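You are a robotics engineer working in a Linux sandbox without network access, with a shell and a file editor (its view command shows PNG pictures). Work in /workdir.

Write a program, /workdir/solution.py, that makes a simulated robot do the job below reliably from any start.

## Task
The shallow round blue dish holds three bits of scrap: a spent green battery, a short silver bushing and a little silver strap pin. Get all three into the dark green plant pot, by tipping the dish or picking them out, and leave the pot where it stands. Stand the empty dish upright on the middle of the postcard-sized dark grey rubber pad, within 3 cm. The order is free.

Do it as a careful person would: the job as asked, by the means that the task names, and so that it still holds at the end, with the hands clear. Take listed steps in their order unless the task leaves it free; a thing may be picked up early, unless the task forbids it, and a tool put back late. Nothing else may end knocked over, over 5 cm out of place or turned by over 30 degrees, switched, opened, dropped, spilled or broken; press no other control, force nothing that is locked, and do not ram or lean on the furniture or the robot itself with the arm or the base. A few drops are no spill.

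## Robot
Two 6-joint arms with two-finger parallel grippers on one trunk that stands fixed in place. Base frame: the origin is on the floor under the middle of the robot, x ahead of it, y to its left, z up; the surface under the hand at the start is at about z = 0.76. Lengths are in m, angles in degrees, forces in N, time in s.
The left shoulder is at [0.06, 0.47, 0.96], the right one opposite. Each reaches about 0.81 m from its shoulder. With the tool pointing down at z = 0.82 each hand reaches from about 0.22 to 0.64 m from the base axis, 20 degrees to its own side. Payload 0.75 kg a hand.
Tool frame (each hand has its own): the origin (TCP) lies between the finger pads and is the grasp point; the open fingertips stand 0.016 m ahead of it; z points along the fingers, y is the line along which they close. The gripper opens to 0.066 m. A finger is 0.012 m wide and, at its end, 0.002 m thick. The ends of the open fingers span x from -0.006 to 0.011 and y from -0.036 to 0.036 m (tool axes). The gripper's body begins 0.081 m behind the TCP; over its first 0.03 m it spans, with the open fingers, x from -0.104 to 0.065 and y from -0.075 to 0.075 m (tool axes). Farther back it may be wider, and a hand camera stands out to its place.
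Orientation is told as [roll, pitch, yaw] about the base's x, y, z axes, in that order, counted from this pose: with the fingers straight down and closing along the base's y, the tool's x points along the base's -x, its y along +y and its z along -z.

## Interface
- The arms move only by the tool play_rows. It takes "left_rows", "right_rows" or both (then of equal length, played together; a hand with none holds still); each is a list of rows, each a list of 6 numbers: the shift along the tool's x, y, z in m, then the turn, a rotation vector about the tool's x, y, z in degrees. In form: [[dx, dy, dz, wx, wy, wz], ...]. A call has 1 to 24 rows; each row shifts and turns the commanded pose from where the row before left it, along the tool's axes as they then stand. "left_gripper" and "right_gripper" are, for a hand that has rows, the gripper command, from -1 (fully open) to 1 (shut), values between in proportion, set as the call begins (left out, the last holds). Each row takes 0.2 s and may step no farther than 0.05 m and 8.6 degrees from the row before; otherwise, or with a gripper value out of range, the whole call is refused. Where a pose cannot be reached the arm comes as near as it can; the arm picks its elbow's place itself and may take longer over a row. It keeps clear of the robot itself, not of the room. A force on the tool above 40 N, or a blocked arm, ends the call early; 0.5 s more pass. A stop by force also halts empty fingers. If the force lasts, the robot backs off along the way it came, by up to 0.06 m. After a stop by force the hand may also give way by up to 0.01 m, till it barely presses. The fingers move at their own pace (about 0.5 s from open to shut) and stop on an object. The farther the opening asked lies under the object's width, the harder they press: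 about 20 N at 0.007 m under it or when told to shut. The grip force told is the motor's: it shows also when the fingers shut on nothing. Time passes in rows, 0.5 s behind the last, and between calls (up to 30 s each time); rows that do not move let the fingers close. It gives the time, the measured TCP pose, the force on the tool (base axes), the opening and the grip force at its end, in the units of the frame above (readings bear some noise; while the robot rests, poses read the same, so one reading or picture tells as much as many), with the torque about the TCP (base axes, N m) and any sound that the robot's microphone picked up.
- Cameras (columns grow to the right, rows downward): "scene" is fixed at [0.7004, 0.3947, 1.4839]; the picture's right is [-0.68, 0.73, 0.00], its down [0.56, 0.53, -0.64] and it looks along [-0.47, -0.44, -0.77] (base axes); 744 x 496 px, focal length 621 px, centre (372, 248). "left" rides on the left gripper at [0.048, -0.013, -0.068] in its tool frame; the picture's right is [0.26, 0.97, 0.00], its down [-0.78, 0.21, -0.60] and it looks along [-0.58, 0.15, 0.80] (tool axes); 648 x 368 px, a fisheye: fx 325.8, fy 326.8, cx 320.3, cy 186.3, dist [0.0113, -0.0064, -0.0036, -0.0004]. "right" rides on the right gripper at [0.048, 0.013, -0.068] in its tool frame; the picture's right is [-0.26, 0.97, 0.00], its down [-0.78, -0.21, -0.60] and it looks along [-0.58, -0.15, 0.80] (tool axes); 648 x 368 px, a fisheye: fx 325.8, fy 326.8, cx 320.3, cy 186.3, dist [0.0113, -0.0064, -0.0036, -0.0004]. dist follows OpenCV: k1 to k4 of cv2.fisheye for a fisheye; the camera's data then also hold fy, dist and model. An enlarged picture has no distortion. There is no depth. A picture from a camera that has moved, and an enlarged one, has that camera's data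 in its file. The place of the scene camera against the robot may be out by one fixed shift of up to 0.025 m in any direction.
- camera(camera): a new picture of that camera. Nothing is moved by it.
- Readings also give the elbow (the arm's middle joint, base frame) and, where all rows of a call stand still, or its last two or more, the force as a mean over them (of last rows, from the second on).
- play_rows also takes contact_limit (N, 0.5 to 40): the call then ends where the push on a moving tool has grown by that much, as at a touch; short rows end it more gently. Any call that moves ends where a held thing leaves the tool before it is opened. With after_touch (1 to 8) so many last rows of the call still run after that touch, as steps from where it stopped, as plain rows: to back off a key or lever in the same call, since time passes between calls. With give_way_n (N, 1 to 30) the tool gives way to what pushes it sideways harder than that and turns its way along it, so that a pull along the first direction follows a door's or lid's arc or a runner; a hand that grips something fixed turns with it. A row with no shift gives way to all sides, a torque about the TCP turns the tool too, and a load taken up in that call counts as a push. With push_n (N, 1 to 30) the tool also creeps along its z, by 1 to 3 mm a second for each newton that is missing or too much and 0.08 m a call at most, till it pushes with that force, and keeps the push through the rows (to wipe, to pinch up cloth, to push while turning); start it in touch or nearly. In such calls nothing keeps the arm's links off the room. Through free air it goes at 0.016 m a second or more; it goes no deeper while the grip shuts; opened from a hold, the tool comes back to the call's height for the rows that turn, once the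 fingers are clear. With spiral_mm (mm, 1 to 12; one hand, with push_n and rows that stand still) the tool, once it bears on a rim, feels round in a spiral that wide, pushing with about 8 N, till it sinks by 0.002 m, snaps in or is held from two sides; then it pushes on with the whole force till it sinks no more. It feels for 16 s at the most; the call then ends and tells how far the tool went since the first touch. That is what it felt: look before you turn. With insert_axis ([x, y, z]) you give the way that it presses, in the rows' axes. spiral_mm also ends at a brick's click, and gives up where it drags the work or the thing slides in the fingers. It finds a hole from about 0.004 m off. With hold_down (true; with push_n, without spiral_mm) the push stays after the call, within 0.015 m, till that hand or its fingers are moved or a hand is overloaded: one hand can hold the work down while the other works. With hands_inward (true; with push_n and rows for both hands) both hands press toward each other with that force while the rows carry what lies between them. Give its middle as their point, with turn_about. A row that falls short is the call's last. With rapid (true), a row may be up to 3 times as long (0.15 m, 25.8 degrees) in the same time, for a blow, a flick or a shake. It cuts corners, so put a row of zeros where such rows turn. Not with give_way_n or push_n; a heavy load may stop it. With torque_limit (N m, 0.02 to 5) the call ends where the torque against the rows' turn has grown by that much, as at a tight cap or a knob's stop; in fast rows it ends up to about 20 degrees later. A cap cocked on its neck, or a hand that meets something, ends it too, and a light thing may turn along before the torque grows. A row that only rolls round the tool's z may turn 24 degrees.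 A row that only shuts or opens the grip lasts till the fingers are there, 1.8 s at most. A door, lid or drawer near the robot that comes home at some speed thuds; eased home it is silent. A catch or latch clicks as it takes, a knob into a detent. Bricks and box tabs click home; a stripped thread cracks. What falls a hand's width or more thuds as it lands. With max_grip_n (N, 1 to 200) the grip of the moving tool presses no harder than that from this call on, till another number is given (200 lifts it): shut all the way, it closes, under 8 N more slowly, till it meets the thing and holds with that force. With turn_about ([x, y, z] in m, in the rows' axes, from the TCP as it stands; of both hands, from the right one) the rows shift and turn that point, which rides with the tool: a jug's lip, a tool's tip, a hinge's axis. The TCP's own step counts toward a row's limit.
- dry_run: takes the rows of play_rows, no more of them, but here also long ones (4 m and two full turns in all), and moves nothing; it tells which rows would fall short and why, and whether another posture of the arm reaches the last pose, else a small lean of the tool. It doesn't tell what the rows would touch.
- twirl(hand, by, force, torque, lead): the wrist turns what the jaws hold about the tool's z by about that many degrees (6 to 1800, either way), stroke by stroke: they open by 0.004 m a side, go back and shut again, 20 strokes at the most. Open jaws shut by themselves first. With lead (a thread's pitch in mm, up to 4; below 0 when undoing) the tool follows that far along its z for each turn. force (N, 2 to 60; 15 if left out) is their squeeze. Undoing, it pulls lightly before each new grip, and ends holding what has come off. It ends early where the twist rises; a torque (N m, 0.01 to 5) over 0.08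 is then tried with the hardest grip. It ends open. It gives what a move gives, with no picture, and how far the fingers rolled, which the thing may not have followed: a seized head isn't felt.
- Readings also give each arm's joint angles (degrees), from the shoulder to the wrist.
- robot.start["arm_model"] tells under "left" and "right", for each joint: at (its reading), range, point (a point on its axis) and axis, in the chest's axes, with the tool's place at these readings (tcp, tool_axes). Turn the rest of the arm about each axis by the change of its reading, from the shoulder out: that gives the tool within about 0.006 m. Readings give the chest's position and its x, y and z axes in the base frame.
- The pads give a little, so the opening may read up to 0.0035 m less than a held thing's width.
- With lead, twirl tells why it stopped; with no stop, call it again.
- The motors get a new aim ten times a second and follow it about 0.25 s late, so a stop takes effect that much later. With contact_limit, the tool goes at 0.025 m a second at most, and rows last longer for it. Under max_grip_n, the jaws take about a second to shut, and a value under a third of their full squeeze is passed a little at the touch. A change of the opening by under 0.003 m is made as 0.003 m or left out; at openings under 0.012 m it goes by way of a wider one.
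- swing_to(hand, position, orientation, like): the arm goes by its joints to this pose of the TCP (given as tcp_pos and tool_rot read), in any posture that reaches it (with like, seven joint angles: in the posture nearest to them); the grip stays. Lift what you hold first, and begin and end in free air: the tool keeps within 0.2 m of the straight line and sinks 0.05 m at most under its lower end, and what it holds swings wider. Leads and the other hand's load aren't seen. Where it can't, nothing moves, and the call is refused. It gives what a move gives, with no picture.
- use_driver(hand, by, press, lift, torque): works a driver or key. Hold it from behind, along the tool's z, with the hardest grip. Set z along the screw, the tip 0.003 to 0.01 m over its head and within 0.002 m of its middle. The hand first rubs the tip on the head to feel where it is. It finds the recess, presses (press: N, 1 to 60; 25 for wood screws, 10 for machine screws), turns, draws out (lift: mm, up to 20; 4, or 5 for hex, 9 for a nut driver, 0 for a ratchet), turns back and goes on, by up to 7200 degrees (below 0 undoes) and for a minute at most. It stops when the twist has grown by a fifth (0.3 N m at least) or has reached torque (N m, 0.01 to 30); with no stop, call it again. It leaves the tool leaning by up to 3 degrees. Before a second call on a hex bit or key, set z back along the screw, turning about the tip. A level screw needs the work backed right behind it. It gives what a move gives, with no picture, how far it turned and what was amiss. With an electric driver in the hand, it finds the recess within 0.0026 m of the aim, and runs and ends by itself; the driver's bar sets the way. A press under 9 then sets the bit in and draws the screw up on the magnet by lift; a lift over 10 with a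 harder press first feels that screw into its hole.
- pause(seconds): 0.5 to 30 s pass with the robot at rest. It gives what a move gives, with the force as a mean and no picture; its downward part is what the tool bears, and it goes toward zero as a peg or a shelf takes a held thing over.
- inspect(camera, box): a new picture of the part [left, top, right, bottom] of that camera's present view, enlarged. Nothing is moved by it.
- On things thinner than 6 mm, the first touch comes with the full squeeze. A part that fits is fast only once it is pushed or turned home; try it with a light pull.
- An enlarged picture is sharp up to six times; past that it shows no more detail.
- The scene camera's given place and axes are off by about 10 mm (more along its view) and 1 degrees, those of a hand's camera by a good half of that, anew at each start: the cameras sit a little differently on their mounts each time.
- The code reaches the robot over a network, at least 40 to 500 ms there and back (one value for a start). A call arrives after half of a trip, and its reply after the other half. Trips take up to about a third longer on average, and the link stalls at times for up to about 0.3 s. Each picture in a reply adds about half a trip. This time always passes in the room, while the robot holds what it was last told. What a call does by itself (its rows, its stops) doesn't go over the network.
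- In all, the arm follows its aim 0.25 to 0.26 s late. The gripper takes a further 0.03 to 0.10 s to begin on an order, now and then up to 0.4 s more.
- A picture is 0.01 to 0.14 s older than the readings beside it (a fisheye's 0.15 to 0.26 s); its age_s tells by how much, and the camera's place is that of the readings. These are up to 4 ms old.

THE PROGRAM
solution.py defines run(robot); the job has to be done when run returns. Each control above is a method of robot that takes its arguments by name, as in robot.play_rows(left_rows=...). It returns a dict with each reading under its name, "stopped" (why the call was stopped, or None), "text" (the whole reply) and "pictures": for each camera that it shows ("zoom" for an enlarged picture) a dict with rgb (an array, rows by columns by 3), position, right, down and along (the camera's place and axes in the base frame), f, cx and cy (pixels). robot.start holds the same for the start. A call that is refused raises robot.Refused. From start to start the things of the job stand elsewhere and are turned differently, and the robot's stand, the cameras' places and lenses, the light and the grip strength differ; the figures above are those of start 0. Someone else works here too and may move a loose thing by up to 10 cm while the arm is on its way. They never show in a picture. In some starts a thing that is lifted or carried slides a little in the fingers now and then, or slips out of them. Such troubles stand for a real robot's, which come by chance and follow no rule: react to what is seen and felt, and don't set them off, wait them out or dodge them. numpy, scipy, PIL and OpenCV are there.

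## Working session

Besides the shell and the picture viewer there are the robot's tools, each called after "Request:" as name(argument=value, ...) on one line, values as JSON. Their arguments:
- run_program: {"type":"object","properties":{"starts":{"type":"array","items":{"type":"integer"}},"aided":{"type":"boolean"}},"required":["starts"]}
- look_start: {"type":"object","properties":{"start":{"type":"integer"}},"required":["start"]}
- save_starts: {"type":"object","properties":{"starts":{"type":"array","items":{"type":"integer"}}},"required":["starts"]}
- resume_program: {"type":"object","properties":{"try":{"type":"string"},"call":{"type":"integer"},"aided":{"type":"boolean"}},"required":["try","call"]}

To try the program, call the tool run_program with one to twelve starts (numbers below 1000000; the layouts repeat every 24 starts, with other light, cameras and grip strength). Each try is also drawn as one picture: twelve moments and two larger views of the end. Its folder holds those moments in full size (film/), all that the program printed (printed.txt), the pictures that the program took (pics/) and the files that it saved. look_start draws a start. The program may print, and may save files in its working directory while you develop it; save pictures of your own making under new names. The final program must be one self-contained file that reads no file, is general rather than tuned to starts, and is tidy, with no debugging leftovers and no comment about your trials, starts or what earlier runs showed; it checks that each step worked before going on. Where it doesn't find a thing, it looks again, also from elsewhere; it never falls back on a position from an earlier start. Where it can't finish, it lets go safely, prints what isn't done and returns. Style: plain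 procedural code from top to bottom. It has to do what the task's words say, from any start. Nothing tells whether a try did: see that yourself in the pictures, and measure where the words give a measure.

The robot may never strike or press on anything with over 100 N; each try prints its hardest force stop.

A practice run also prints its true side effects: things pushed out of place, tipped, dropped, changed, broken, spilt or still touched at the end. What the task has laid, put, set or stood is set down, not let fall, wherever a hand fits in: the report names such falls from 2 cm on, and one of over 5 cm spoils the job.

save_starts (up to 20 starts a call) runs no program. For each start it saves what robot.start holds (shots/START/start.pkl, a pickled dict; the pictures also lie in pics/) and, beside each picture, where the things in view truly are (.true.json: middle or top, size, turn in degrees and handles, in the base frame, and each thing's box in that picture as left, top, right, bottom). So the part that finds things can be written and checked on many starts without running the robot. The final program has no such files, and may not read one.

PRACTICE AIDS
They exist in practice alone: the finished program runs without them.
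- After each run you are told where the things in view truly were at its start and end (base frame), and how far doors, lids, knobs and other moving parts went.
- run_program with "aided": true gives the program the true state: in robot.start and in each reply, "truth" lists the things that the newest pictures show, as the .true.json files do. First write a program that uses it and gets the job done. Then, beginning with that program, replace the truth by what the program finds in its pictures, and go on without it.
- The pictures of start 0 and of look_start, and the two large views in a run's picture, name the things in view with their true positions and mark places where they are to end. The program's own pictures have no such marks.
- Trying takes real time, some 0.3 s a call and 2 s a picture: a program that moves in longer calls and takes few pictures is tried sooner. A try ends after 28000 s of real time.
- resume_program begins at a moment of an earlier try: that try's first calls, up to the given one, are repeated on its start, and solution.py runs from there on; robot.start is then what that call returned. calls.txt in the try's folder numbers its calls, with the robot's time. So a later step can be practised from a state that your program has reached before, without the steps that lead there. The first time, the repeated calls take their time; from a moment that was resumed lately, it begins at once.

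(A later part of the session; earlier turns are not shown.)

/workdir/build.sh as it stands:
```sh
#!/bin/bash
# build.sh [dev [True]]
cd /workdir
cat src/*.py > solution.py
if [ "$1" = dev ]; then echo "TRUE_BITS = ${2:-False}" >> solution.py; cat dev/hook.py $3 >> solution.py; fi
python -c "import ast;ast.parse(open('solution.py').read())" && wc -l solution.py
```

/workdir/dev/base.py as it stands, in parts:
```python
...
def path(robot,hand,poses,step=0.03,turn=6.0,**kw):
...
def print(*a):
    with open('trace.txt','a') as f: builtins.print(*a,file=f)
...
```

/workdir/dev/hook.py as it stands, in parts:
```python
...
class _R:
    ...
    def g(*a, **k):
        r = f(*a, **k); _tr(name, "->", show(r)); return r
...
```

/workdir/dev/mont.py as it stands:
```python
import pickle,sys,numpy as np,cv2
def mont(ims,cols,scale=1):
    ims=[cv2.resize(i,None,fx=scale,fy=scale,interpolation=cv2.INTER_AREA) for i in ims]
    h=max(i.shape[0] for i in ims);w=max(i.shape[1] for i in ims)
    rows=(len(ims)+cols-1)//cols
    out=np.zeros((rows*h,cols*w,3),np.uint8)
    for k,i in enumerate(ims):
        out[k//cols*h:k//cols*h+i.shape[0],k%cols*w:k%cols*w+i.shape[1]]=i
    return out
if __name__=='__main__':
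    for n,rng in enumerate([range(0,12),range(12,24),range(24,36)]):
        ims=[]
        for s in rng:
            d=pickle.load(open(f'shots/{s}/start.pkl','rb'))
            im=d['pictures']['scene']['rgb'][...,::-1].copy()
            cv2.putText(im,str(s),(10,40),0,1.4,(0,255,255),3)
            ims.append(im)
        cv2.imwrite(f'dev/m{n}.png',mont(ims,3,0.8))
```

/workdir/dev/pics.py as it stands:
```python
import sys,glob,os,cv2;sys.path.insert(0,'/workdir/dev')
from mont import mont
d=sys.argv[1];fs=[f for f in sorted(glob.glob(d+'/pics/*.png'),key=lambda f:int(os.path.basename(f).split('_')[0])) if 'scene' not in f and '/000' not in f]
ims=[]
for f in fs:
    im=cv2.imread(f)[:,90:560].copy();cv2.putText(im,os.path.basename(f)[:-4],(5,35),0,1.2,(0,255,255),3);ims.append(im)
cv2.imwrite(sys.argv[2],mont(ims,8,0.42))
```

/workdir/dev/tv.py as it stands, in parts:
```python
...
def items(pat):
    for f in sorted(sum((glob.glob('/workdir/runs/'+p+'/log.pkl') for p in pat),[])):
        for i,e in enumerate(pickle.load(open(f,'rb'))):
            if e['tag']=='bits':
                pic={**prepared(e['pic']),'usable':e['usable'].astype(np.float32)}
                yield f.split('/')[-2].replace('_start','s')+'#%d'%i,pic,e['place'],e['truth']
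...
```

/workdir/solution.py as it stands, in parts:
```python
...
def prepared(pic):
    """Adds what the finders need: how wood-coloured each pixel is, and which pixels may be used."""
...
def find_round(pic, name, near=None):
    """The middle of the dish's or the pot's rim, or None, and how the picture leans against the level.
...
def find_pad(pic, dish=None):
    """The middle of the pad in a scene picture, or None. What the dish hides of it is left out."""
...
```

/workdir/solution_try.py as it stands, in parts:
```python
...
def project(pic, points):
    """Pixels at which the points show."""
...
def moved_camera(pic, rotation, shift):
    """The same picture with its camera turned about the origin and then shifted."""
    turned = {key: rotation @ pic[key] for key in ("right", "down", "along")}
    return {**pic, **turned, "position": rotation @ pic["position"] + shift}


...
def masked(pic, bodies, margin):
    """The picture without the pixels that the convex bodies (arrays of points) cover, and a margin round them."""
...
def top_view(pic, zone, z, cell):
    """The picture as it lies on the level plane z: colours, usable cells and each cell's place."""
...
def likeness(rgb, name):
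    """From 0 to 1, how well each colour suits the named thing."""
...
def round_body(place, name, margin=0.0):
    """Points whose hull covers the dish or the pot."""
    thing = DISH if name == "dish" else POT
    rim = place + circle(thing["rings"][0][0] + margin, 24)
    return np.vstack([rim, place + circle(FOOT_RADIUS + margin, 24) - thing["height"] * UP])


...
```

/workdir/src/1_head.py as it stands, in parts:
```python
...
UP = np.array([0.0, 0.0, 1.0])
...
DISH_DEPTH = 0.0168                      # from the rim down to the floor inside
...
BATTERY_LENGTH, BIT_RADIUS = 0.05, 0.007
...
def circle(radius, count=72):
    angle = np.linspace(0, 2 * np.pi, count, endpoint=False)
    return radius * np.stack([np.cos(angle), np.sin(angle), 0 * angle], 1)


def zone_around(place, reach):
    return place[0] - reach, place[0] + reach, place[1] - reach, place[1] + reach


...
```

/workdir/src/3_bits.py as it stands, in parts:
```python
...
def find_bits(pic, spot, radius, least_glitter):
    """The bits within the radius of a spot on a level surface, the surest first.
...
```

Request:
run_program(starts=[133,134,135,136,137,138,139,140,141,142,143,144])

```text
start 133: the program ran to its end; ended at 258 s after 126 calls; force stops 0; side effects: none; picture: runs/029_start133/film.png
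truly, at the start (base frame, m): aa battery middle [0.462, 0.13, 0.774], turned -90.0 degrees; plant pot middle [0.404, -0.155, 0.803], turned 179.0 degrees; tuner bushing middle [0.434, 0.114, 0.775], turned -90.0 degrees; strap pin middle [0.434, 0.146, 0.772], turned -90.0 degrees; pick dish middle [0.45, 0.13, 0.772], turned -90.0 degrees; parts pad middle [0.286, 0.016, 0.761], turned 150.0 degrees; sanding block middle [0.57, -0.08, 0.773], turned -20.0 degrees
truly, at the end (base frame, m): plant pot middle [0.404, -0.155, 0.803], turned 179.0 degrees; pick dish middle [0.287, 0.007, 0.774], turned -111.0 degrees; parts pad middle [0.286, 0.016, 0.761], turned 150.0 degrees; cross screwdriver middle [0.55, -0.31, 0.775], turned -82.0 degrees; buffing cloth middle [0.603, 0.328, 0.763], its own corners [[0.496, 0.424, 0.763], [0.504, 0.228, 0.763], [0.703, 0.235, 0.763], [0.695, 0.432, 0.763]], 100% lying open; flat screwdriver middle [0.605, -0.31, 0.775], turned -86.0 degrees

start 134: the program ran to its end; ended at 286 s after 123 calls; force stops 0; side effects: none; picture: runs/029_start134/film.png
truly, at the start (base frame, m): aa battery middle [0.462, 0.13, 0.774], turned -90.0 degrees; plant pot middle [0.447, -0.084, 0.803], turned -37.0 degrees; tuner bushing middle [0.434, 0.114, 0.775], turned -90.0 degrees; strap pin middle [0.434, 0.146, 0.772], turned -90.0 degrees; pick dish middle [0.45, 0.13, 0.772], turned -90.0 degrees; parts pad middle [0.32, -0.019, 0.761], turned -78.0 degrees; sanding block middle [0.57, -0.08, 0.773], turned -20.0 degrees
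truly, at the end (base frame, m): plant pot middle [0.447, -0.084, 0.803], turned -37.0 degrees; pick dish middle [0.321, -0.022, 0.774], turned -108.0 degrees; parts pad middle [0.32, -0.019, 0.761], turned -78.0 degrees; cross screwdriver middle [0.55, -0.31, 0.775], turned -82.0 degrees; buffing cloth middle [0.603, 0.328, 0.763], its own corners [[0.496, 0.425, 0.763], [0.504, 0.228, 0.763], [0.703, 0.235, 0.763], [0.695, 0.432, 0.763]], 100% lying open; flat screwdriver middle [0.605, -0.31, 0.775], turned -86.0 degrees

start 135: the program ran to its end; ended at 227 s after 117 calls; force stops 0; side effects: none; picture: runs/029_start135/film.png
truly, at the start (base frame, m): aa battery middle [0.462, 0.13, 0.774], turned -90.0 degrees; plant pot middle [0.401, -0.05, 0.803], turned 175.0 degrees; tuner bushing middle [0.434, 0.114, 0.775], turned -90.0 degrees; strap pin middle [0.434, 0.146, 0.772], turned -90.0 degrees; pick dish middle [0.45, 0.13, 0.772], turned -90.0 degrees; parts pad middle [0.311, 0.192, 0.761], turned 179.0 degrees; sanding block middle [0.57, -0.08, 0.773], turned -20.0 degrees
truly, at the end (base frame, m): plant pot middle [0.401, -0.051, 0.803], turned 175.0 degrees; pick dish middle [0.313, 0.185, 0.774], turned -124.0 degrees; parts pad middle [0.311, 0.192, 0.761], turned 179.0 degrees; cross screwdriver middle [0.55, -0.31, 0.775], turned -82.0 degrees; flat screwdriver middle [0.605, -0.31, 0.775], turned -86.0 degrees

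start 136: the program ran to its end; ended at 237 s after 124 calls; force stops 0; side effects: none; picture: runs/029_start136/film.png
truly, at the start (base frame, m): aa battery middle [0.462, 0.13, 0.774], turned -90.0 degrees; plant pot middle [0.437, -0.068, 0.803], turned -109.0 degrees; tuner bushing middle [0.434, 0.114, 0.775], turned -90.0 degrees; strap pin middle [0.434, 0.146, 0.772], turned -90.0 degrees; pick dish middle [0.45, 0.13, 0.772], turned -90.0 degrees; parts pad middle [0.309, 0.012, 0.761], turned -91.0 degrees; sanding block middle [0.57, -0.08, 0.773], turned -20.0 degrees
truly, at the end (base frame, m): plant pot middle [0.438, -0.069, 0.803], turned -109.0 degrees; pick dish middle [0.308, 0.01, 0.774], turned -111.0 degrees; parts pad middle [0.309, 0.012, 0.761], turned -91.0 degrees; guitar pick middle [0.531, 0.558, 0.761], turned 60.0 degrees; guitar pick middle [0.559, 0.628, 0.761], turned 10.0 degrees; guitar pick middle [0.533, 0.684, 0.761], turned -40.0 degrees; buffing cloth middle [0.603, 0.328, 0.763], its own corners [[0.496, 0.425, 0.763], [0.504, 0.228, 0.763], [0.703, 0.235, 0.763], [0.695, 0.432, 0.763]], 100% lying open

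start 137: the program ran to its end; ended at 214 s after 121 calls; force stops 0; side effects: none; picture: runs/029_start137/film.png
truly, at the start (base frame, m): aa battery middle [0.462, 0.03, 0.774], turned -90.0 degrees; plant pot middle [0.45, -0.08, 0.803], turned -1.0 degrees; tuner bushing middle [0.434, 0.014, 0.775], turned -90.0 degrees; strap pin middle [0.434, 0.046, 0.772], turned -90.0 degrees; pick dish middle [0.45, 0.03, 0.772], turned -90.0 degrees; parts pad middle [0.292, -0.139, 0.761], turned 133.0 degrees; sanding block middle [0.57, -0.18, 0.773], turned -20.0 degrees
truly, at the end (base frame, m): plant pot middle [0.45, -0.08, 0.803], turned -2.0 degrees; pick dish middle [0.285, -0.143, 0.774], turned -53.0 degrees; parts pad middle [0.292, -0.139, 0.761], turned 133.0 degrees; cross screwdriver middle [0.55, -0.41, 0.775], turned -82.0 degrees; flat screwdriver middle [0.605, -0.41, 0.775], turned -86.0 degrees

start 138: the program ran to its end; ended at 268 s after 139 calls; force stops 0; side effects: none; picture: runs/029_start138/film.png
truly, at the start (base frame, m): aa battery middle [0.512, 0.18, 0.774], turned -90.0 degrees; plant pot middle [0.456, -0.062, 0.803], turned 80.0 degrees; tuner bushing middle [0.484, 0.164, 0.775], turned -90.0 degrees; strap pin middle [0.484, 0.196, 0.772], turned -90.0 degrees; pick dish middle [0.5, 0.18, 0.772], turned -90.0 degrees; parts pad middle [0.317, 0.023, 0.761], turned 22.0 degrees; sanding block middle [0.62, -0.03, 0.773], turned -20.0 degrees; cross screwdriver middle [0.6, -0.26, 0.775], turned -82.0 degrees; flat screwdriver middle [0.655, -0.26, 0.775], turned -86.0 degrees
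truly, at the end (base frame, m): plant pot middle [0.457, -0.065, 0.803], turned 81.0 degrees; pick dish middle [0.318, 0.017, 0.774], turned -115.0 degrees; parts pad middle [0.317, 0.023, 0.761], turned 22.0 degrees; buffing cloth middle [0.653, 0.378, 0.763], its own corners [[0.546, 0.474, 0.763], [0.554, 0.278, 0.763], [0.753, 0.285, 0.763], [0.745, 0.482, 0.763]], 100% lying open
truly, parts that move: amp tone knob turns from 0 (shut) to 300 (open) degrees: 150 at the start, 150 to 150 on the way, 150 at the end; amp volume knob turns from 0 (shut) to 300 (open) degrees: 0 at the start, 0 to 0 on the way, 0 at the end

start 139: the program ran to its end; ended at 307 s after 137 calls; force stops 0; side effects: none; picture: runs/029_start139/film.png
truly, at the start (base frame, m): aa battery middle [0.462, 0.03, 0.774], turned -90.0 degrees; plant pot middle [0.466, -0.152, 0.803], turned -3.0 degrees; tuner bushing middle [0.434, 0.014, 0.775], turned -90.0 degrees; strap pin middle [0.434, 0.046, 0.772], turned -90.0 degrees; pick dish middle [0.45, 0.03, 0.772], turned -90.0 degrees; parts pad middle [0.311, -0.13, 0.761], turned 118.0 degrees; sanding block middle [0.57, -0.18, 0.773], turned -20.0 degrees; cross screwdriver middle [0.55, -0.41, 0.775], turned -82.0 degrees; buffing cloth middle [0.603, 0.228, 0.763], its own corners [[0.496, 0.325, 0.763], [0.504, 0.128, 0.763], [0.703, 0.135, 0.763], [0.695, 0.332, 0.763]], 100% lying open; flat screwdriver middle [0.605, -0.41, 0.775], turned -86.0 degrees
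truly, at the end (base frame, m): aa battery middle [0.476, -0.152, 0.771], turned -61.0 degrees; plant pot middle [0.466, -0.157, 0.803], turned -3.0 degrees; tuner bushing middle [0.461, -0.162, 0.769], turned 153.0 degrees; pick dish middle [0.308, -0.13, 0.774], turned -111.0 degrees; parts pad middle [0.311, -0.13, 0.761], turned 118.0 degrees; cross screwdriver middle [0.55, -0.41, 0.775], turned -82.0 degrees; flat screwdriver middle [0.605, -0.41, 0.775], turned -86.0 degrees
truly, parts that move: polisher switch turns from -24 (shut) to 24 (open) degrees: -24 at the start, -24 to -24 on the way, -24 at the end

start 140: the program ran to its end; ended at 254 s after 120 calls; force stops 0; side effects: none; picture: runs/029_start140/film.png
truly, at the start (base frame, m): aa battery middle [0.512, 0.18, 0.774], turned -90.0 degrees; plant pot middle [0.486, -0.049, 0.803], turned 32.0 degrees; tuner bushing middle [0.484, 0.164, 0.775], turned -90.0 degrees; strap pin middle [0.484, 0.196, 0.772], turned -90.0 degrees; pick dish middle [0.5, 0.18, 0.772], turned -90.0 degrees; parts pad middle [0.297, 0.001, 0.761], turned 120.0 degrees; buffing cloth middle [0.653, 0.378, 0.763], its own corners [[0.546, 0.474, 0.763], [0.554, 0.278, 0.763], [0.753, 0.285, 0.763], [0.745, 0.482, 0.763]], 100% lying open
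truly, at the end (base frame, m): aa battery middle [0.477, -0.052, 0.771], turned -70.0 degrees; plant pot middle [0.487, -0.048, 0.803], turned 32.0 degrees; pick dish middle [0.291, -0.006, 0.774], turned -133.0 degrees; parts pad middle [0.297, 0.001, 0.761], turned 120.0 degrees

start 141: the program ran to its end; ended at 220 s after 118 calls; force stops 0; side effects: none; picture: runs/029_start141/film.png
truly, at the start (base frame, m): aa battery middle [0.462, 0.03, 0.774], turned -90.0 degrees; plant pot middle [0.4, -0.089, 0.803], turned -137.0 degrees; tuner bushing middle [0.434, 0.014, 0.775], turned -90.0 degrees; strap pin middle [0.434, 0.046, 0.772], turned -90.0 degrees; pick dish middle [0.45, 0.03, 0.772], turned -90.0 degrees; parts pad middle [0.286, 0.057, 0.761], turned 20.0 degrees; buffing cloth middle [0.603, 0.228, 0.763], its own corners [[0.496, 0.325, 0.763], [0.504, 0.128, 0.763], [0.703, 0.135, 0.763], [0.695, 0.332, 0.763]], 100% lying open
truly, at the end (base frame, m): aa battery middle [0.406, -0.091, 0.771], turned -90.0 degrees; plant pot middle [0.399, -0.09, 0.803], turned -136.0 degrees; tuner bushing middle [0.379, -0.093, 0.769], turned 66.0 degrees; pick dish middle [0.288, 0.053, 0.774], turned -133.0 degrees; parts pad middle [0.286, 0.057, 0.761], turned 20.0 degrees; cross screwdriver middle [0.55, -0.41, 0.775], turned -82.0 degrees; flat screwdriver middle [0.605, -0.41, 0.775], turned -86.0 degrees

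start 142: the program ran to its end; ended at 249 s after 116 calls; force stops 0; side effects: none; picture: runs/029_start142/film.png
truly, at the start (base frame, m): aa battery middle [0.512, 0.18, 0.774], turned -90.0 degrees; plant pot middle [0.496, -0.108, 0.803], turned 6.0 degrees; tuner bushing middle [0.484, 0.164, 0.775], turned -90.0 degrees; strap pin middle [0.484, 0.196, 0.772], turned -90.0 degrees; pick dish middle [0.5, 0.18, 0.772], turned -90.0 degrees; parts pad middle [0.323, -0.008, 0.761], turned 170.0 degrees; sanding block middle [0.62, -0.03, 0.773], turned -20.0 degrees; cross screwdriver middle [0.6, -0.26, 0.775], turned -82.0 degrees; flat screwdriver middle [0.655, -0.26, 0.775], turned -86.0 degrees
truly, at the end (base frame, m): aa battery middle [0.498, -0.109, 0.771], turned -75.0 degrees; plant pot middle [0.497, -0.111, 0.803], turned 6.0 degrees; tuner bushing middle [0.477, -0.112, 0.769], turned -41.0 degrees; pick dish middle [0.318, -0.005, 0.774], turned -116.0 degrees; parts pad middle [0.323, -0.008, 0.761], turned 170.0 degrees; guitar pick middle [0.581, 0.608, 0.761], turned 60.0 degrees
truly, parts that move: polisher switch turns from -24 (shut) to 24 (open) degrees: -24 at the start, -24 to -24 on the way, -24 at the end

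start 143: the program ran to its end; ended at 241 s after 118 calls; force stops 0; side effects: none; picture: runs/029_start143/film.png
truly, at the start (base frame, m): aa battery middle [0.462, 0.03, 0.774], turned -90.0 degrees; plant pot middle [0.436, -0.156, 0.803], turned -88.0 degrees; tuner bushing middle [0.434, 0.014, 0.775], turned -90.0 degrees; strap pin middle [0.434, 0.046, 0.772], turned -90.0 degrees; pick dish middle [0.45, 0.03, 0.772], turned -90.0 degrees; parts pad middle [0.306, -0.027, 0.761], turned 69.0 degrees; buffing cloth middle [0.603, 0.228, 0.763], its own corners [[0.496, 0.325, 0.763], [0.504, 0.128, 0.763], [0.703, 0.135, 0.763], [0.695, 0.332, 0.763]], 100% lying open; sanding block middle [0.57, -0.18, 0.773], turned -20.0 degrees; guitar pick middle [0.531, 0.458, 0.761], turned 60.0 degrees; cross screwdriver middle [0.55, -0.41, 0.775], turned -82.0 degrees; rosewood blank middle [0.67, -0.05, 0.763], turned -87.0 degrees
truly, at the end (base frame, m): plant pot middle [0.436, -0.157, 0.803], turned -88.0 degrees; pick dish middle [0.3, -0.025, 0.774], turned -110.0 degrees; parts pad middle [0.306, -0.027, 0.761], turned 69.0 degrees; cross screwdriver middle [0.55, -0.41, 0.775], turned -82.0 degrees; flat screwdriver middle [0.605, -0.41, 0.775], turned -86.0 degrees

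start 144: the program ran to its end; ended at 318 s after 152 calls; force stops 0; side effects: none; picture: runs/029_start144/film.png
truly, at the start (base frame, m): aa battery middle [0.512, 0.18, 0.774], turned -90.0 degrees; plant pot middle [0.47, -0.097, 0.803], turned 5.0 degrees; tuner bushing middle [0.484, 0.164, 0.775], turned -90.0 degrees; strap pin middle [0.484, 0.196, 0.772], turned -90.0 degrees; pick dish middle [0.5, 0.18, 0.772], turned -90.0 degrees; parts pad middle [0.288, 0.084, 0.761], turned 107.0 degrees; buffing cloth middle [0.653, 0.378, 0.763], its own corners [[0.546, 0.474, 0.763], [0.554, 0.278, 0.763], [0.753, 0.285, 0.763], [0.745, 0.482, 0.763]], 100% lying open; sanding block middle [0.62, -0.03, 0.773], turned -20.0 degrees
truly, at the end (base frame, m): aa battery middle [0.466, -0.094, 0.771], turned -90.0 degrees; plant pot middle [0.471, -0.097, 0.803], turned 5.0 degrees; pick dish middle [0.29, 0.079, 0.774], turned -147.0 degrees; parts pad middle [0.288, 0.084, 0.761], turned 107.0 degrees
```

```bash
cd /workdir && cat runs/029*/printed.txt; python dev/chk.py runs/029_start*; for s in 138 139 144; do python dev/pics.py runs/029_start$s dev/p$s.png; done; grep -l "left the tool" runs/029*/calls.txt; head -5 runs/029_start144/calls.txt | cut -c1-200; python dev/t_tilt.py runs/029_start*
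```

```text
1 1.1 s swing_to
2 2.2 s swing_to
3 5.4 s play_rows
4 11.0 s play_rows
5 12.2 s play_rows
tilt   1 029_start135  left pick  24 release  25 slide  0.6
tilt  11 029_start137  left pick  24 release  35 slide  0.4
tilt  11 029_start141  left pick  24 release  35 slide  1.7
tilt  11 029_start140  left pick  24 release  35 slide  1.5
tilt  13 029_start136  left pick  18 release  30 slide  1.1
tilt  16 029_start134  left pick  24 release  40 slide  0.4
tilt  17 029_start138  left pick  18 release  35 slide  3.2
tilt  26 029_start144  left pick  24 release  50 slide  0.8
tilt  27 029_start133  left pick  24 release  50 slide  0.5
tilt  27 029_start143  left pick  24 release  50 slide  1.1
tilt  33 029_start142  left pick  18 release  51 slide  3.9
tilt  37 029_start139  left pick  24 release  61 slide  4.8
```

View /workdir/dev/a.png

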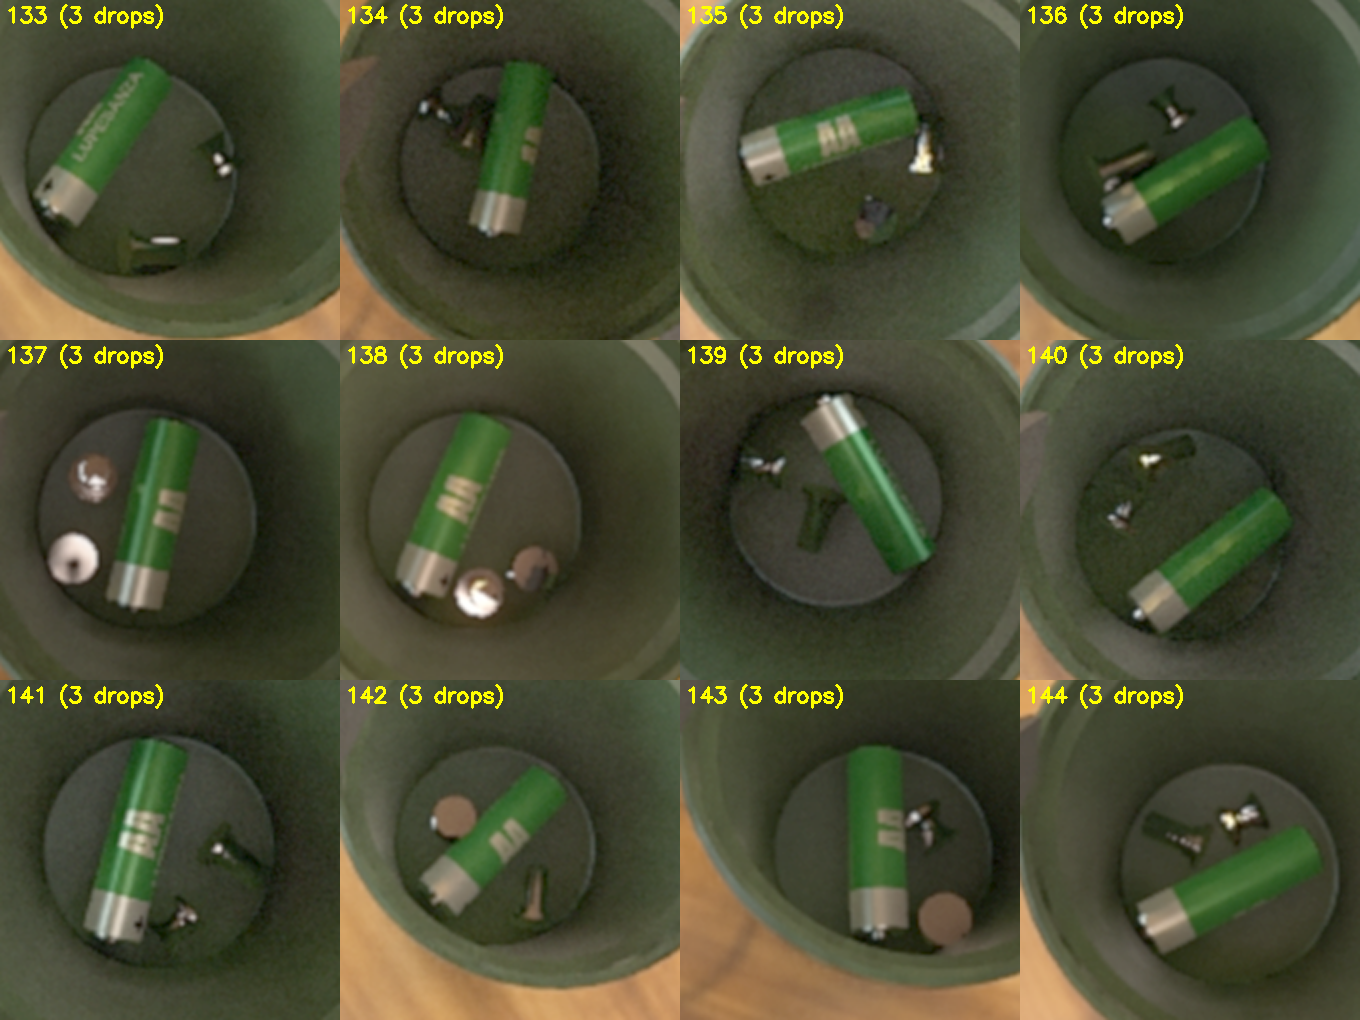

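View /workdir/dev/p144.png

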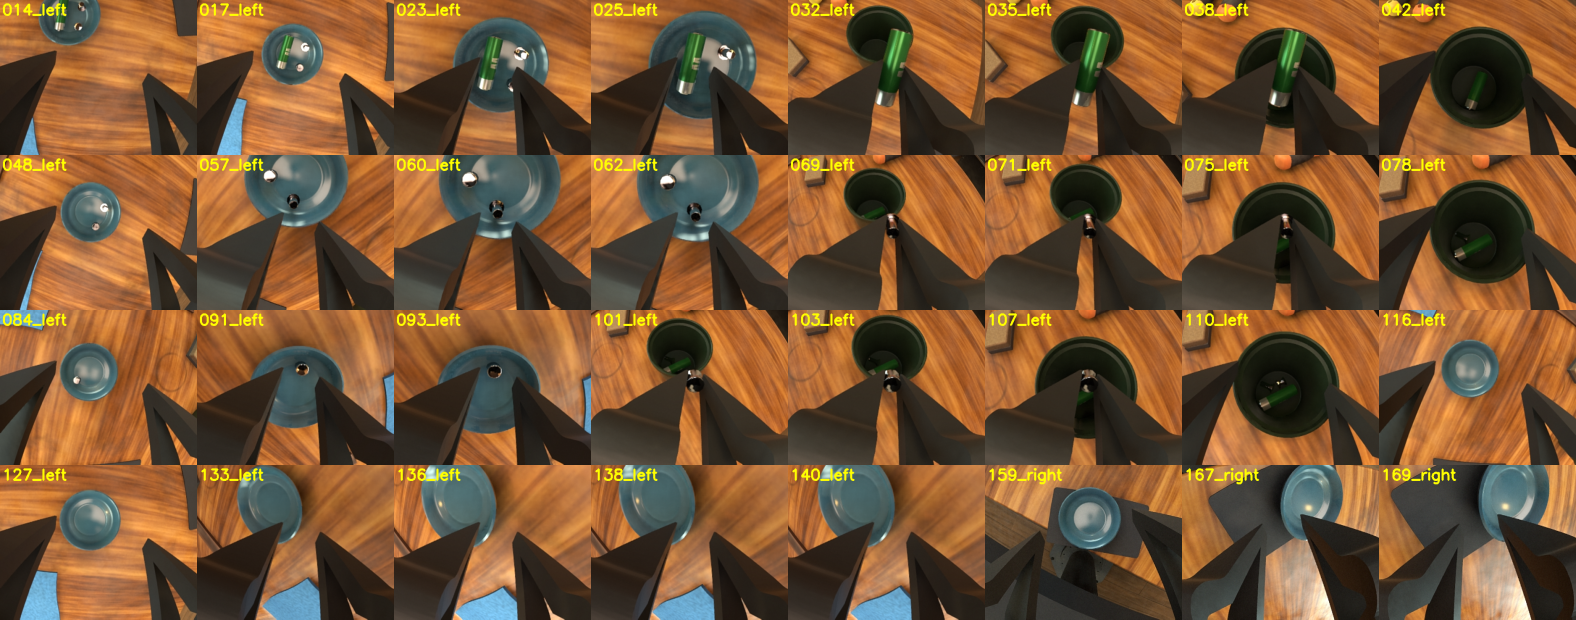

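View /workdir/dev/p138.png

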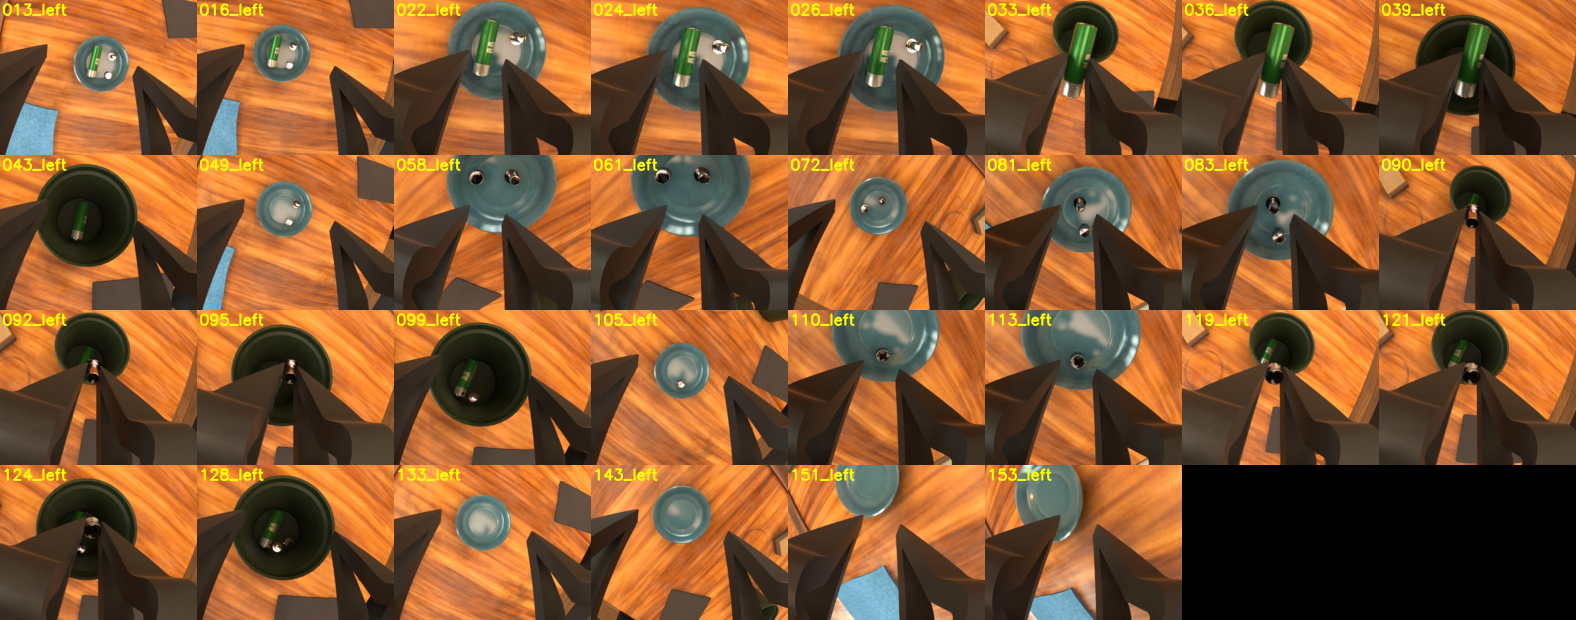

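View /workdir/dev/p139.png

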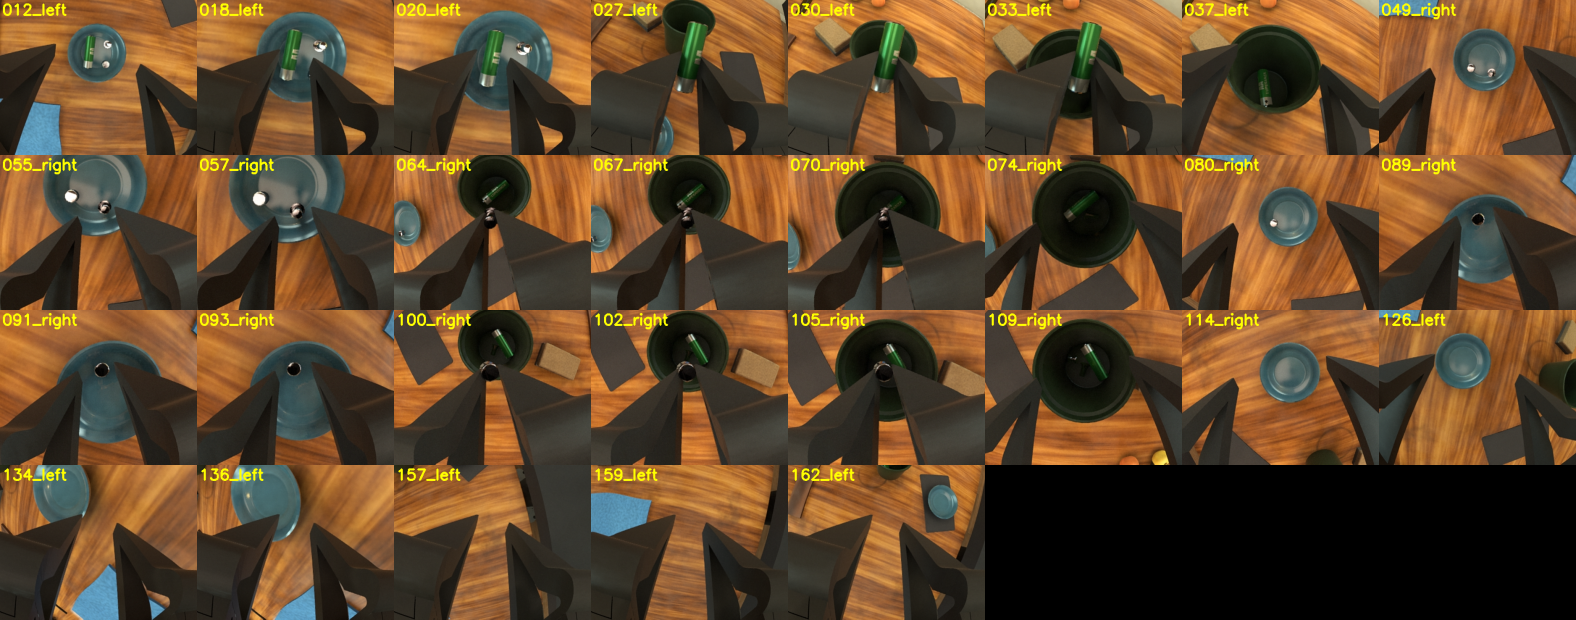

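```bash
cd /workdir && ./build.sh dev False && cp solution.py /tmp/devb.py && python - <<'E'
import sys,glob,json,os
exec(''.join(open(f).read() for f in sorted(glob.glob('/workdir/src/*.py'))))
def load(f):
    p={k:(np.array(v) if k in('position','right','down','along') else v) for k,v in json.load(open(f)).items()}
    p['rgb']=cv2.imread(f[:-5]+'.png')[...,::-1];return prepared(p)
for s in (139,144):
  fs=sorted(glob.glob('/workdir/runs/029_start%d/pics/*scene.json'%s),key=lambda f:int(os.path.basename(f).split('_')[0]))
  for f in fs[-6:]:
    b=load(f);d=find_round(b,'dish')[0];print(s,os.path.basename(f),'dish',d,'pot',find_round(b,'pot')[0],'pad',find_pad(b,d))
E
```

```text
1265 solution.py
139 116_scene.json dish [0.45967178 0.03553655 0.7835    ] pot [ 0.47415611 -0.15134935  0.845     ] pad [ 0.3179975  -0.12367552  0.762     ]
139 121_scene.json dish [0.4596603  0.03544167 0.7835    ] pot [ 0.47404714 -0.15135972  0.845     ] pad [ 0.31799118 -0.1236531   0.762     ]
139 127_scene.json dish [0.45946376 0.03610169 0.7835    ] pot None pad [ 0.31799629 -0.1236676   0.762     ]
139 150_scene.json dish [ 0.31499846 -0.12409844  0.7835    ] pot [ 0.47402148 -0.1513833   0.845     ] pad None
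139 151_scene.json dish [ 0.3150021 -0.1240948  0.7835   ] pot [ 0.47405577 -0.15134737  0.845     ] pad None
139 154_scene.json dish [ 0.31519256 -0.12435376  0.7835    ] pot [ 0.47402449 -0.15134658  0.845     ] pad None
144 117_scene.json dish [0.46423678 0.23213322 0.7835    ] pot [ 0.43245907 -0.04642225  0.845     ] pad [0.24457928 0.14480033 0.762     ]
144 122_scene.json dish [0.4641309  0.23212632 0.7835    ] pot [ 0.4325479  -0.04644628  0.845     ] pad [0.24456696 0.14481923 0.762     ]
144 128_scene.json dish [0.46421018 0.23213336 0.7835    ] pot [ 0.4324996  -0.04642043  0.845     ] pad [0.24456249 0.14479831 0.762     ]
144 153_scene.json dish [0.24384459 0.1615758  0.7835    ] pot [ 0.43251937 -0.04644175  0.845     ] pad [0.24481006 0.14471607 0.762     ]
144 160_scene.json dish [0.24350796 0.16279999 0.7835    ] pot [ 0.43248684 -0.04642247  0.845     ] pad [0.24484076 0.14467885 0.762     ]
144 181_scene.json dish [0.24542977 0.14039874 0.7835    ] pot [ 0.43246515 -0.04642162  0.845     ] pad [0.24456267 0.14475688 0.762     ]
```

Request:
run_program(starts=[138,144], aided=true)

```text
start 138: the program ran to its end; ended at 259 s after 127 calls; force stops 0; side effects: none; picture: runs/030_start138/film.png
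truly, at the start (base frame, m): aa battery middle [0.512, 0.18, 0.774], turned -90.0 degrees; plant pot middle [0.456, -0.062, 0.803], turned 80.0 degrees; tuner bushing middle [0.484, 0.164, 0.775], turned -90.0 degrees; strap pin middle [0.484, 0.196, 0.772], turned -90.0 degrees; pick dish middle [0.5, 0.18, 0.772], turned -90.0 degrees; parts pad middle [0.317, 0.023, 0.761], turned 22.0 degrees; sanding block middle [0.62, -0.03, 0.773], turned -20.0 degrees; cross screwdriver middle [0.6, -0.26, 0.775], turned -82.0 degrees; flat screwdriver middle [0.655, -0.26, 0.775], turned -86.0 degrees
truly, at the end (base frame, m): plant pot middle [0.457, -0.063, 0.803], turned 80.0 degrees; pick dish middle [0.319, 0.016, 0.774], turned -114.0 degrees; parts pad middle [0.317, 0.023, 0.761], turned 22.0 degrees

start 144: the program ran to its end; ended at 306 s after 150 calls; force stops 0; side effects: none; picture: runs/030_start144/film.png
truly, at the start (base frame, m): aa battery middle [0.512, 0.18, 0.774], turned -90.0 degrees; plant pot middle [0.47, -0.097, 0.803], turned 5.0 degrees; tuner bushing middle [0.484, 0.164, 0.775], turned -90.0 degrees; strap pin middle [0.484, 0.196, 0.772], turned -90.0 degrees; pick dish middle [0.5, 0.18, 0.772], turned -90.0 degrees; parts pad middle [0.288, 0.084, 0.761], turned 107.0 degrees; buffing cloth middle [0.653, 0.378, 0.763], its own corners [[0.546, 0.474, 0.763], [0.554, 0.278, 0.763], [0.753, 0.285, 0.763], [0.745, 0.482, 0.763]], 100% lying open; sanding block middle [0.62, -0.03, 0.773], turned -20.0 degrees
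truly, at the end (base frame, m): plant pot middle [0.47, -0.097, 0.803], turned 5.0 degrees; pick dish middle [0.288, 0.079, 0.774], turned -144.0 degrees; parts pad middle [0.288, 0.084, 0.761], turned 107.0 degrees
```

```bash
cd /workdir && ./build.sh && grep -E "bits#" runs/030_start138/trace.txt | cut -c1-260; cat > /tmp/t138.py <<'E'
import sys,glob,json,os
sys.path.insert(0,'/workdir/dev')
exec(''.join(open(f).read() for f in sorted(glob.glob('/workdir/src/*.py'))))
np.set_printoptions(suppress=True,precision=4)
def load(f):
    p={k:(np.array(v) if k in('position','right','down','along') else v) for k,v in json.load(open(f)).items()}
    p['rgb']=cv2.imread(f[:-5]+'.png')[...,::-1];return prepared(p)
_g=glitter;G=[]
def glitter(a,b):
    r=_g(a,b);G.append((round(float(r[1].max()),2),r[1]));return r
ims=[]
for n in ('049','072'):
    p=load('/workdir/runs/029_start138/pics/%s_left.json'%n);p['tip']=p['position']+0.1*p['along']
    d,lean=find_round(p,'dish');p=moved_camera(p,lean.T,p['tip']-lean.T@p['tip']);G.clear()
    b=find_bits(p,d-DISH_DEPTH*UP,0.039,0.1);print(n,d,[((x['place']-d)[:2]*1e3).round(1) for x in b],[g[0] for g in G])
    rgb,_,pl=top_view(p,zone_around(d,0.05),d[2]-DISH_DEPTH+BIT_RADIUS,0.0005)
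    im=cv2.resize(np.hstack([rgb[...,::-1],np.dstack([G[0][1]*500]*3).clip(0,255)]).astype(np.uint8),None,fx=3,fy=3)
    for x in b:
        u=((x['place']-d)[:2]+0.05)/0.0005*3;cv2.circle(im,(int(u[1]),int(u[0])),40,(0,255,255),1)
    ims.append(im)
cv2.imwrite('/workdir/dev/c.png',np.vstack(ims))
E
python /tmp/t138.py
```

```text
1167 solution.py
  27.1 bits#5 [0.5062 0.1803 0.7686] 0.039 [0.63, 0.44] [(array([13.1, -1.5]), array([ 1., 18.])), (array([-16.5, -14.7]), array([0., 0.])), (array([-15.6,  16.7]), array([-0.,  0.]))] true [array([12., -0.]), array([-16., -16.]), array([-16.,  16.])]
  81.9 bits#15 [0.4986 0.1861 0.7589] 0.039 [0.51, 0.47, 0.01] [(array([-14. , -13.1]), array([-0.,  0.])), (array([-14.8,  17.2]), array([-0.,  0.]))] true [array([-13., -15.]), array([-15.,  16.])]
 135.2 bits#25 [0.5051 0.1809 0.7671] 0.039 [0.44, 0.02] [(array([-14.8,  17.2]), array([-0.,  0.]))] true [array([-15.,  16.])]
 189.8 bits#34 [0.4995 0.1876 0.7588] 0.039 [0.01] [] true []
049 [0.5027 0.1898 0.7742] [array([-16.3, -14.5]), array([-14.6,  17. ])] [0.44, 0.32, 0.01]
072 [0.504  0.1842 0.7844] [array([10. , -0.4]), array([-14.8,  17.3])] [0.6, 0.49, 0.02]Traceback (most recent call last):
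  File "/tmp/t138.py", line 21, in <module>
    cv2.imwrite('/workdir/dev/c.png',np.vstack(ims))
                                     ~~~~~~~~~^^^^^
    return _nx.concatenate(arrs, 0, dtype=dtype, casting=casting)
           ~~~~~~~~~~~~~~~^^^^^^^^^^^^^^^^^^^^^^^^^^^^^^^^^^^^^^^
ValueError: all the input array dimensions except for the concatenation axis must match exactly, but along dimension 1, the array at index 0 has size 1206 and the array at index 1 has size 1200
```

View /workdir/dev/c.png

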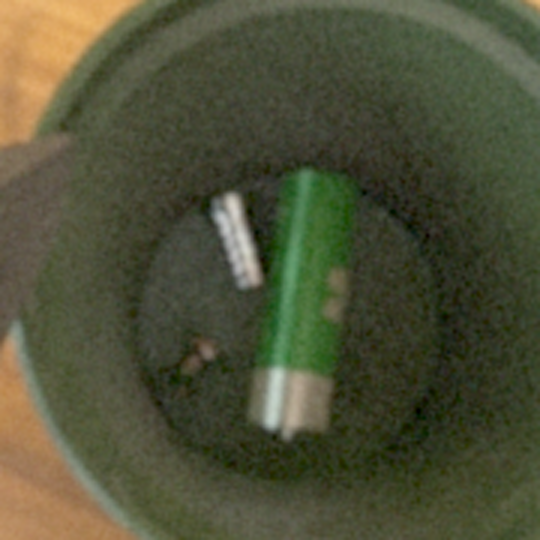

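```bash
cd /workdir && cat > /tmp/t139.py <<'E'
import sys,glob,json,os
exec(''.join(open(f).read() for f in sorted(glob.glob('/workdir/src/*.py'))))
np.set_printoptions(suppress=True,precision=4)
def load(f):
    p={k:(np.array(v) if k in('position','right','down','along') else v) for k,v in json.load(open(f)).items()}
    p['rgb']=cv2.imread(f[:-5]+'.png')[...,::-1];return prepared(p)
_f=fit_outline
def fit_outline(*a):
    r=_f(*a);print('   fit',r[0],round(r[1],2),round(r[2],2));return r
_b=best_places
def best_places(*a):
    r=_b(*a);print('  best',a[1],r);return r
p=load('/workdir/runs/029_start139/pics/150_scene.json');d=find_round(p,'dish')[0];print(find_pad(p,d))
u=project(p,d);m=masked(p,[round_body(d,'dish',0.003)],2)
ims=[p['rgb'][...,::-1],np.dstack([likeness(p['smooth'],'pad')*m['usable']*255]*3).astype(np.uint8),np.dstack([(p['warmth']*200).clip(0,255)]*3).astype(np.uint8)]
cv2.imwrite('/workdir/dev/c.png',np.hstack([cv2.resize(cv2.getRectSubPix(np.ascontiguousarray(i),(170,170),(float(u[0]),float(u[1]))),None,fx=2.5,fy=2.5) for i in ims]))
E
python /tmp/t139.py; grep -n -A14 "plan_carry" runs/030_start144/trace.txt | grep -vE "plan_carry" | cut -c1-210 | head -10; awk '/home_in/{n=NR} {l[NR]=$0} /carry_dish ->/{for(i=n-1;i<=NR;i++)print l[i]; print ""}' runs/030_start144/trace.txt | cut -c1-210
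```

```text
  best dish [(array([ 0.313 , -0.12  ,  0.7835]), np.int64(0)), (array([0.661 , 0.189 , 0.7835]), np.int64(0)), (array([0.538 , 0.183 , 0.7835]), np.int64(0))]
   fit [ 0.3083 -0.1159  0.7917  0.     -0.    ] 1.0 0.84
   fit [ 0.6608  0.1911  0.783  -0.     -0.    ] 0.51 0.28
   fit [ 0.5413  0.1903  0.7854 -0.      0.    ] 1.0 0.23
  best pad [(array([ 0.16 , -0.339,  0.762]), np.int64(9)), (array([ 0.16 , -0.087,  0.762]), np.int64(9)), (array([ 0.16 , -0.288,  0.762]), np.int64(9))]
   fit [ 0.1559 -0.3547  0.7787  1.5683] 1.0 0.29
   fit [ 0.1628 -0.0871  0.7632  1.5686] 0.71 0.42
   fit [ 0.1578 -0.3002  0.7743  1.5677] 1.0 0.28
None
148- 188.2 park -> None
149- 188.2 handiest -> (0.15, 'left')
150- 192.1   grip 0.066 -> 0.0658 drift [-0.7 -0.1 -0.5]
151- 199.4   go l [0.495 0.178 0.895] err [-0.7  0.4 -1.2] deg [0.2 0.1 0.1] q [ -24.   41.   69.  -26.   64. -100.] st 0.501 F [1.1, 0.2, 5.4] w 0.0658 
152- 199.4 see#35 hand dish [0.5003 0.1753 0.7873] lean [-0.5  0.3] (0.96, 1.0) vs true [-1. -4.  3.]
153- 199.4 see#36 scene dish [0.4616 0.2315 0.7835] lean [0. 0.] (1.0, 1.0) vs true [-39.  52.  -1.]
154- 199.4 see#36 scene pot [ 0.4321 -0.0463  0.845 ] lean [ 0. -0.] (1.0, 0.99) vs true [-38.  51.   0.]
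156- 202.7   grip 0.026 -> 0.0259 drift [-0.5  0.3 -1.6]
157- 209.4   go l [0.473 0.231 0.82 ] err [ 0.5 -0.   0.7] deg [-0.3 -0.1  0.1] q [-21.  35.  98. -42.  31. -13.] st 0.396 F [3.1, 0.1, 5.9] w 0.0259 
158- 210.8   go l [0.473 0.231 0.82 ] err [-0.2  2.1 -1.6] deg [0.4 0.1 0.1] q [-21.  35.  98. -41.  31. -14.] st 0.396 F [-6.6, 2.5, 4.8] w 0.0259 
 213.3 see#38 hand dish [0.511  0.1863 0.7866] lean [-3.   1.7] (0.64, 1.0) vs true [10.  7.  3.]
 213.3 home_in -> [0.511  0.1863 0.7866]
 216.2   go l [0.494 0.22  0.776] err [ 0.1 -0.  -0.3] deg [0.2 0.1 0.1] q [-21.  44.  93. -45.  28. -10.] st 0.418 F [-12.4, 6.5, 6.7] w 0.0259 
 217.8   grip 0.0 -> 0.0039 drift [ 1.2 -2.2  1.3]
 220.2   go l [0.496 0.218 0.807] err [-0.9 -0.7 -3.3] deg [ 0.2  0.1 -0.5] q [-22.  40.  92. -41.  31. -14.] st 0.421 F [-0.3, -1.0, -10.9] w 0.0039 
 227.1   go l [0.313 0.132 0.806] err [ 0.4 -0.4  0.5] deg [-0.3 -0.1 -0.1] q [-38.  37.  99. -42.  48.  21.] st 0.395 F [-8.1, 7.7, 1.9] w 0.0039 
 230.1   go l [0.313 0.132 0.776] err [ 1.  -0.9  4.4] deg [-0.6 -0.2 -0.3] q [-38.  40.  99. -45.  45.  26.] st 0.394 F [1.8, 2.1, 9.7] w 0.0039 
 231.7   grip 0.023 -> 0.0229 drift [-0.4  0.7 -3.9]
 234.9   go l [0.328 0.158 0.828] err [-0.3  0.2 -1.5] deg [ 0.1  0.3 -0.3] q [-34.  34.  99. -40.  53.  22.] st 0.395 F [-3.5, -0.3, -10.5] w 0.0229 
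 234.9 carry_dish -> None

 277.6 see#46 hand dish [0.2902 0.1064 0.7896] lean [1.2 1.3] (0.58, 0.99) vs true [3. 4. 3.]
 277.6 home_in -> [0.2902 0.1064 0.7896]
 280.6   go r [0.296 0.069 0.779] err [-0.6  0.6 -0.5] deg [-0.1 -0.3  0.1] q [60. 56. 68. 32. 37. 28.] st 0.503 F [-7.4, -14.7, 5.0] w 0.026 
 282.1   grip 0.0 -> 0.0033 drift [0.3 1.1 0.8]
 284.5   go r [0.296 0.071 0.809] err [-0.7 -2.2 -3.2] deg [-0.7  0.1  0.1] q [60. 53. 67. 29. 40. 32.] st 0.505 F [1.4, 1.6, -10.3] w 0.0033 
 288.1   go r [0.298 0.049 0.809] err [-1.1 -0.5 -1.8] deg [0.1 0.4 0.2] q [58. 50. 73. 32. 38. 27.] st 0.486 F [10.6, 17.1, -8.5] w 0.0033 
 290.7   go r [0.297 0.049 0.778] err [ 0.8 -0.   2. ] deg [ 0.3 -0.1 -0.2] q [58. 53. 74. 36. 35. 24.] st 0.485 F [1.4, 2.4, 4.8] w 0.0033 
 292.3   grip 0.023 -> 0.0233 drift [-0.5 -0.7 -1.8]
 295.5   go r [0.302 0.018 0.83 ] err [ 0.7 -0.6  1.7] deg [ 0.3 -0.3  0.1] q [55. 43. 80. 34. 38. 24.] st 0.464 F [9.0, 13.9, -7.9] w 0.0233 
 295.5 carry_dish -> None
```

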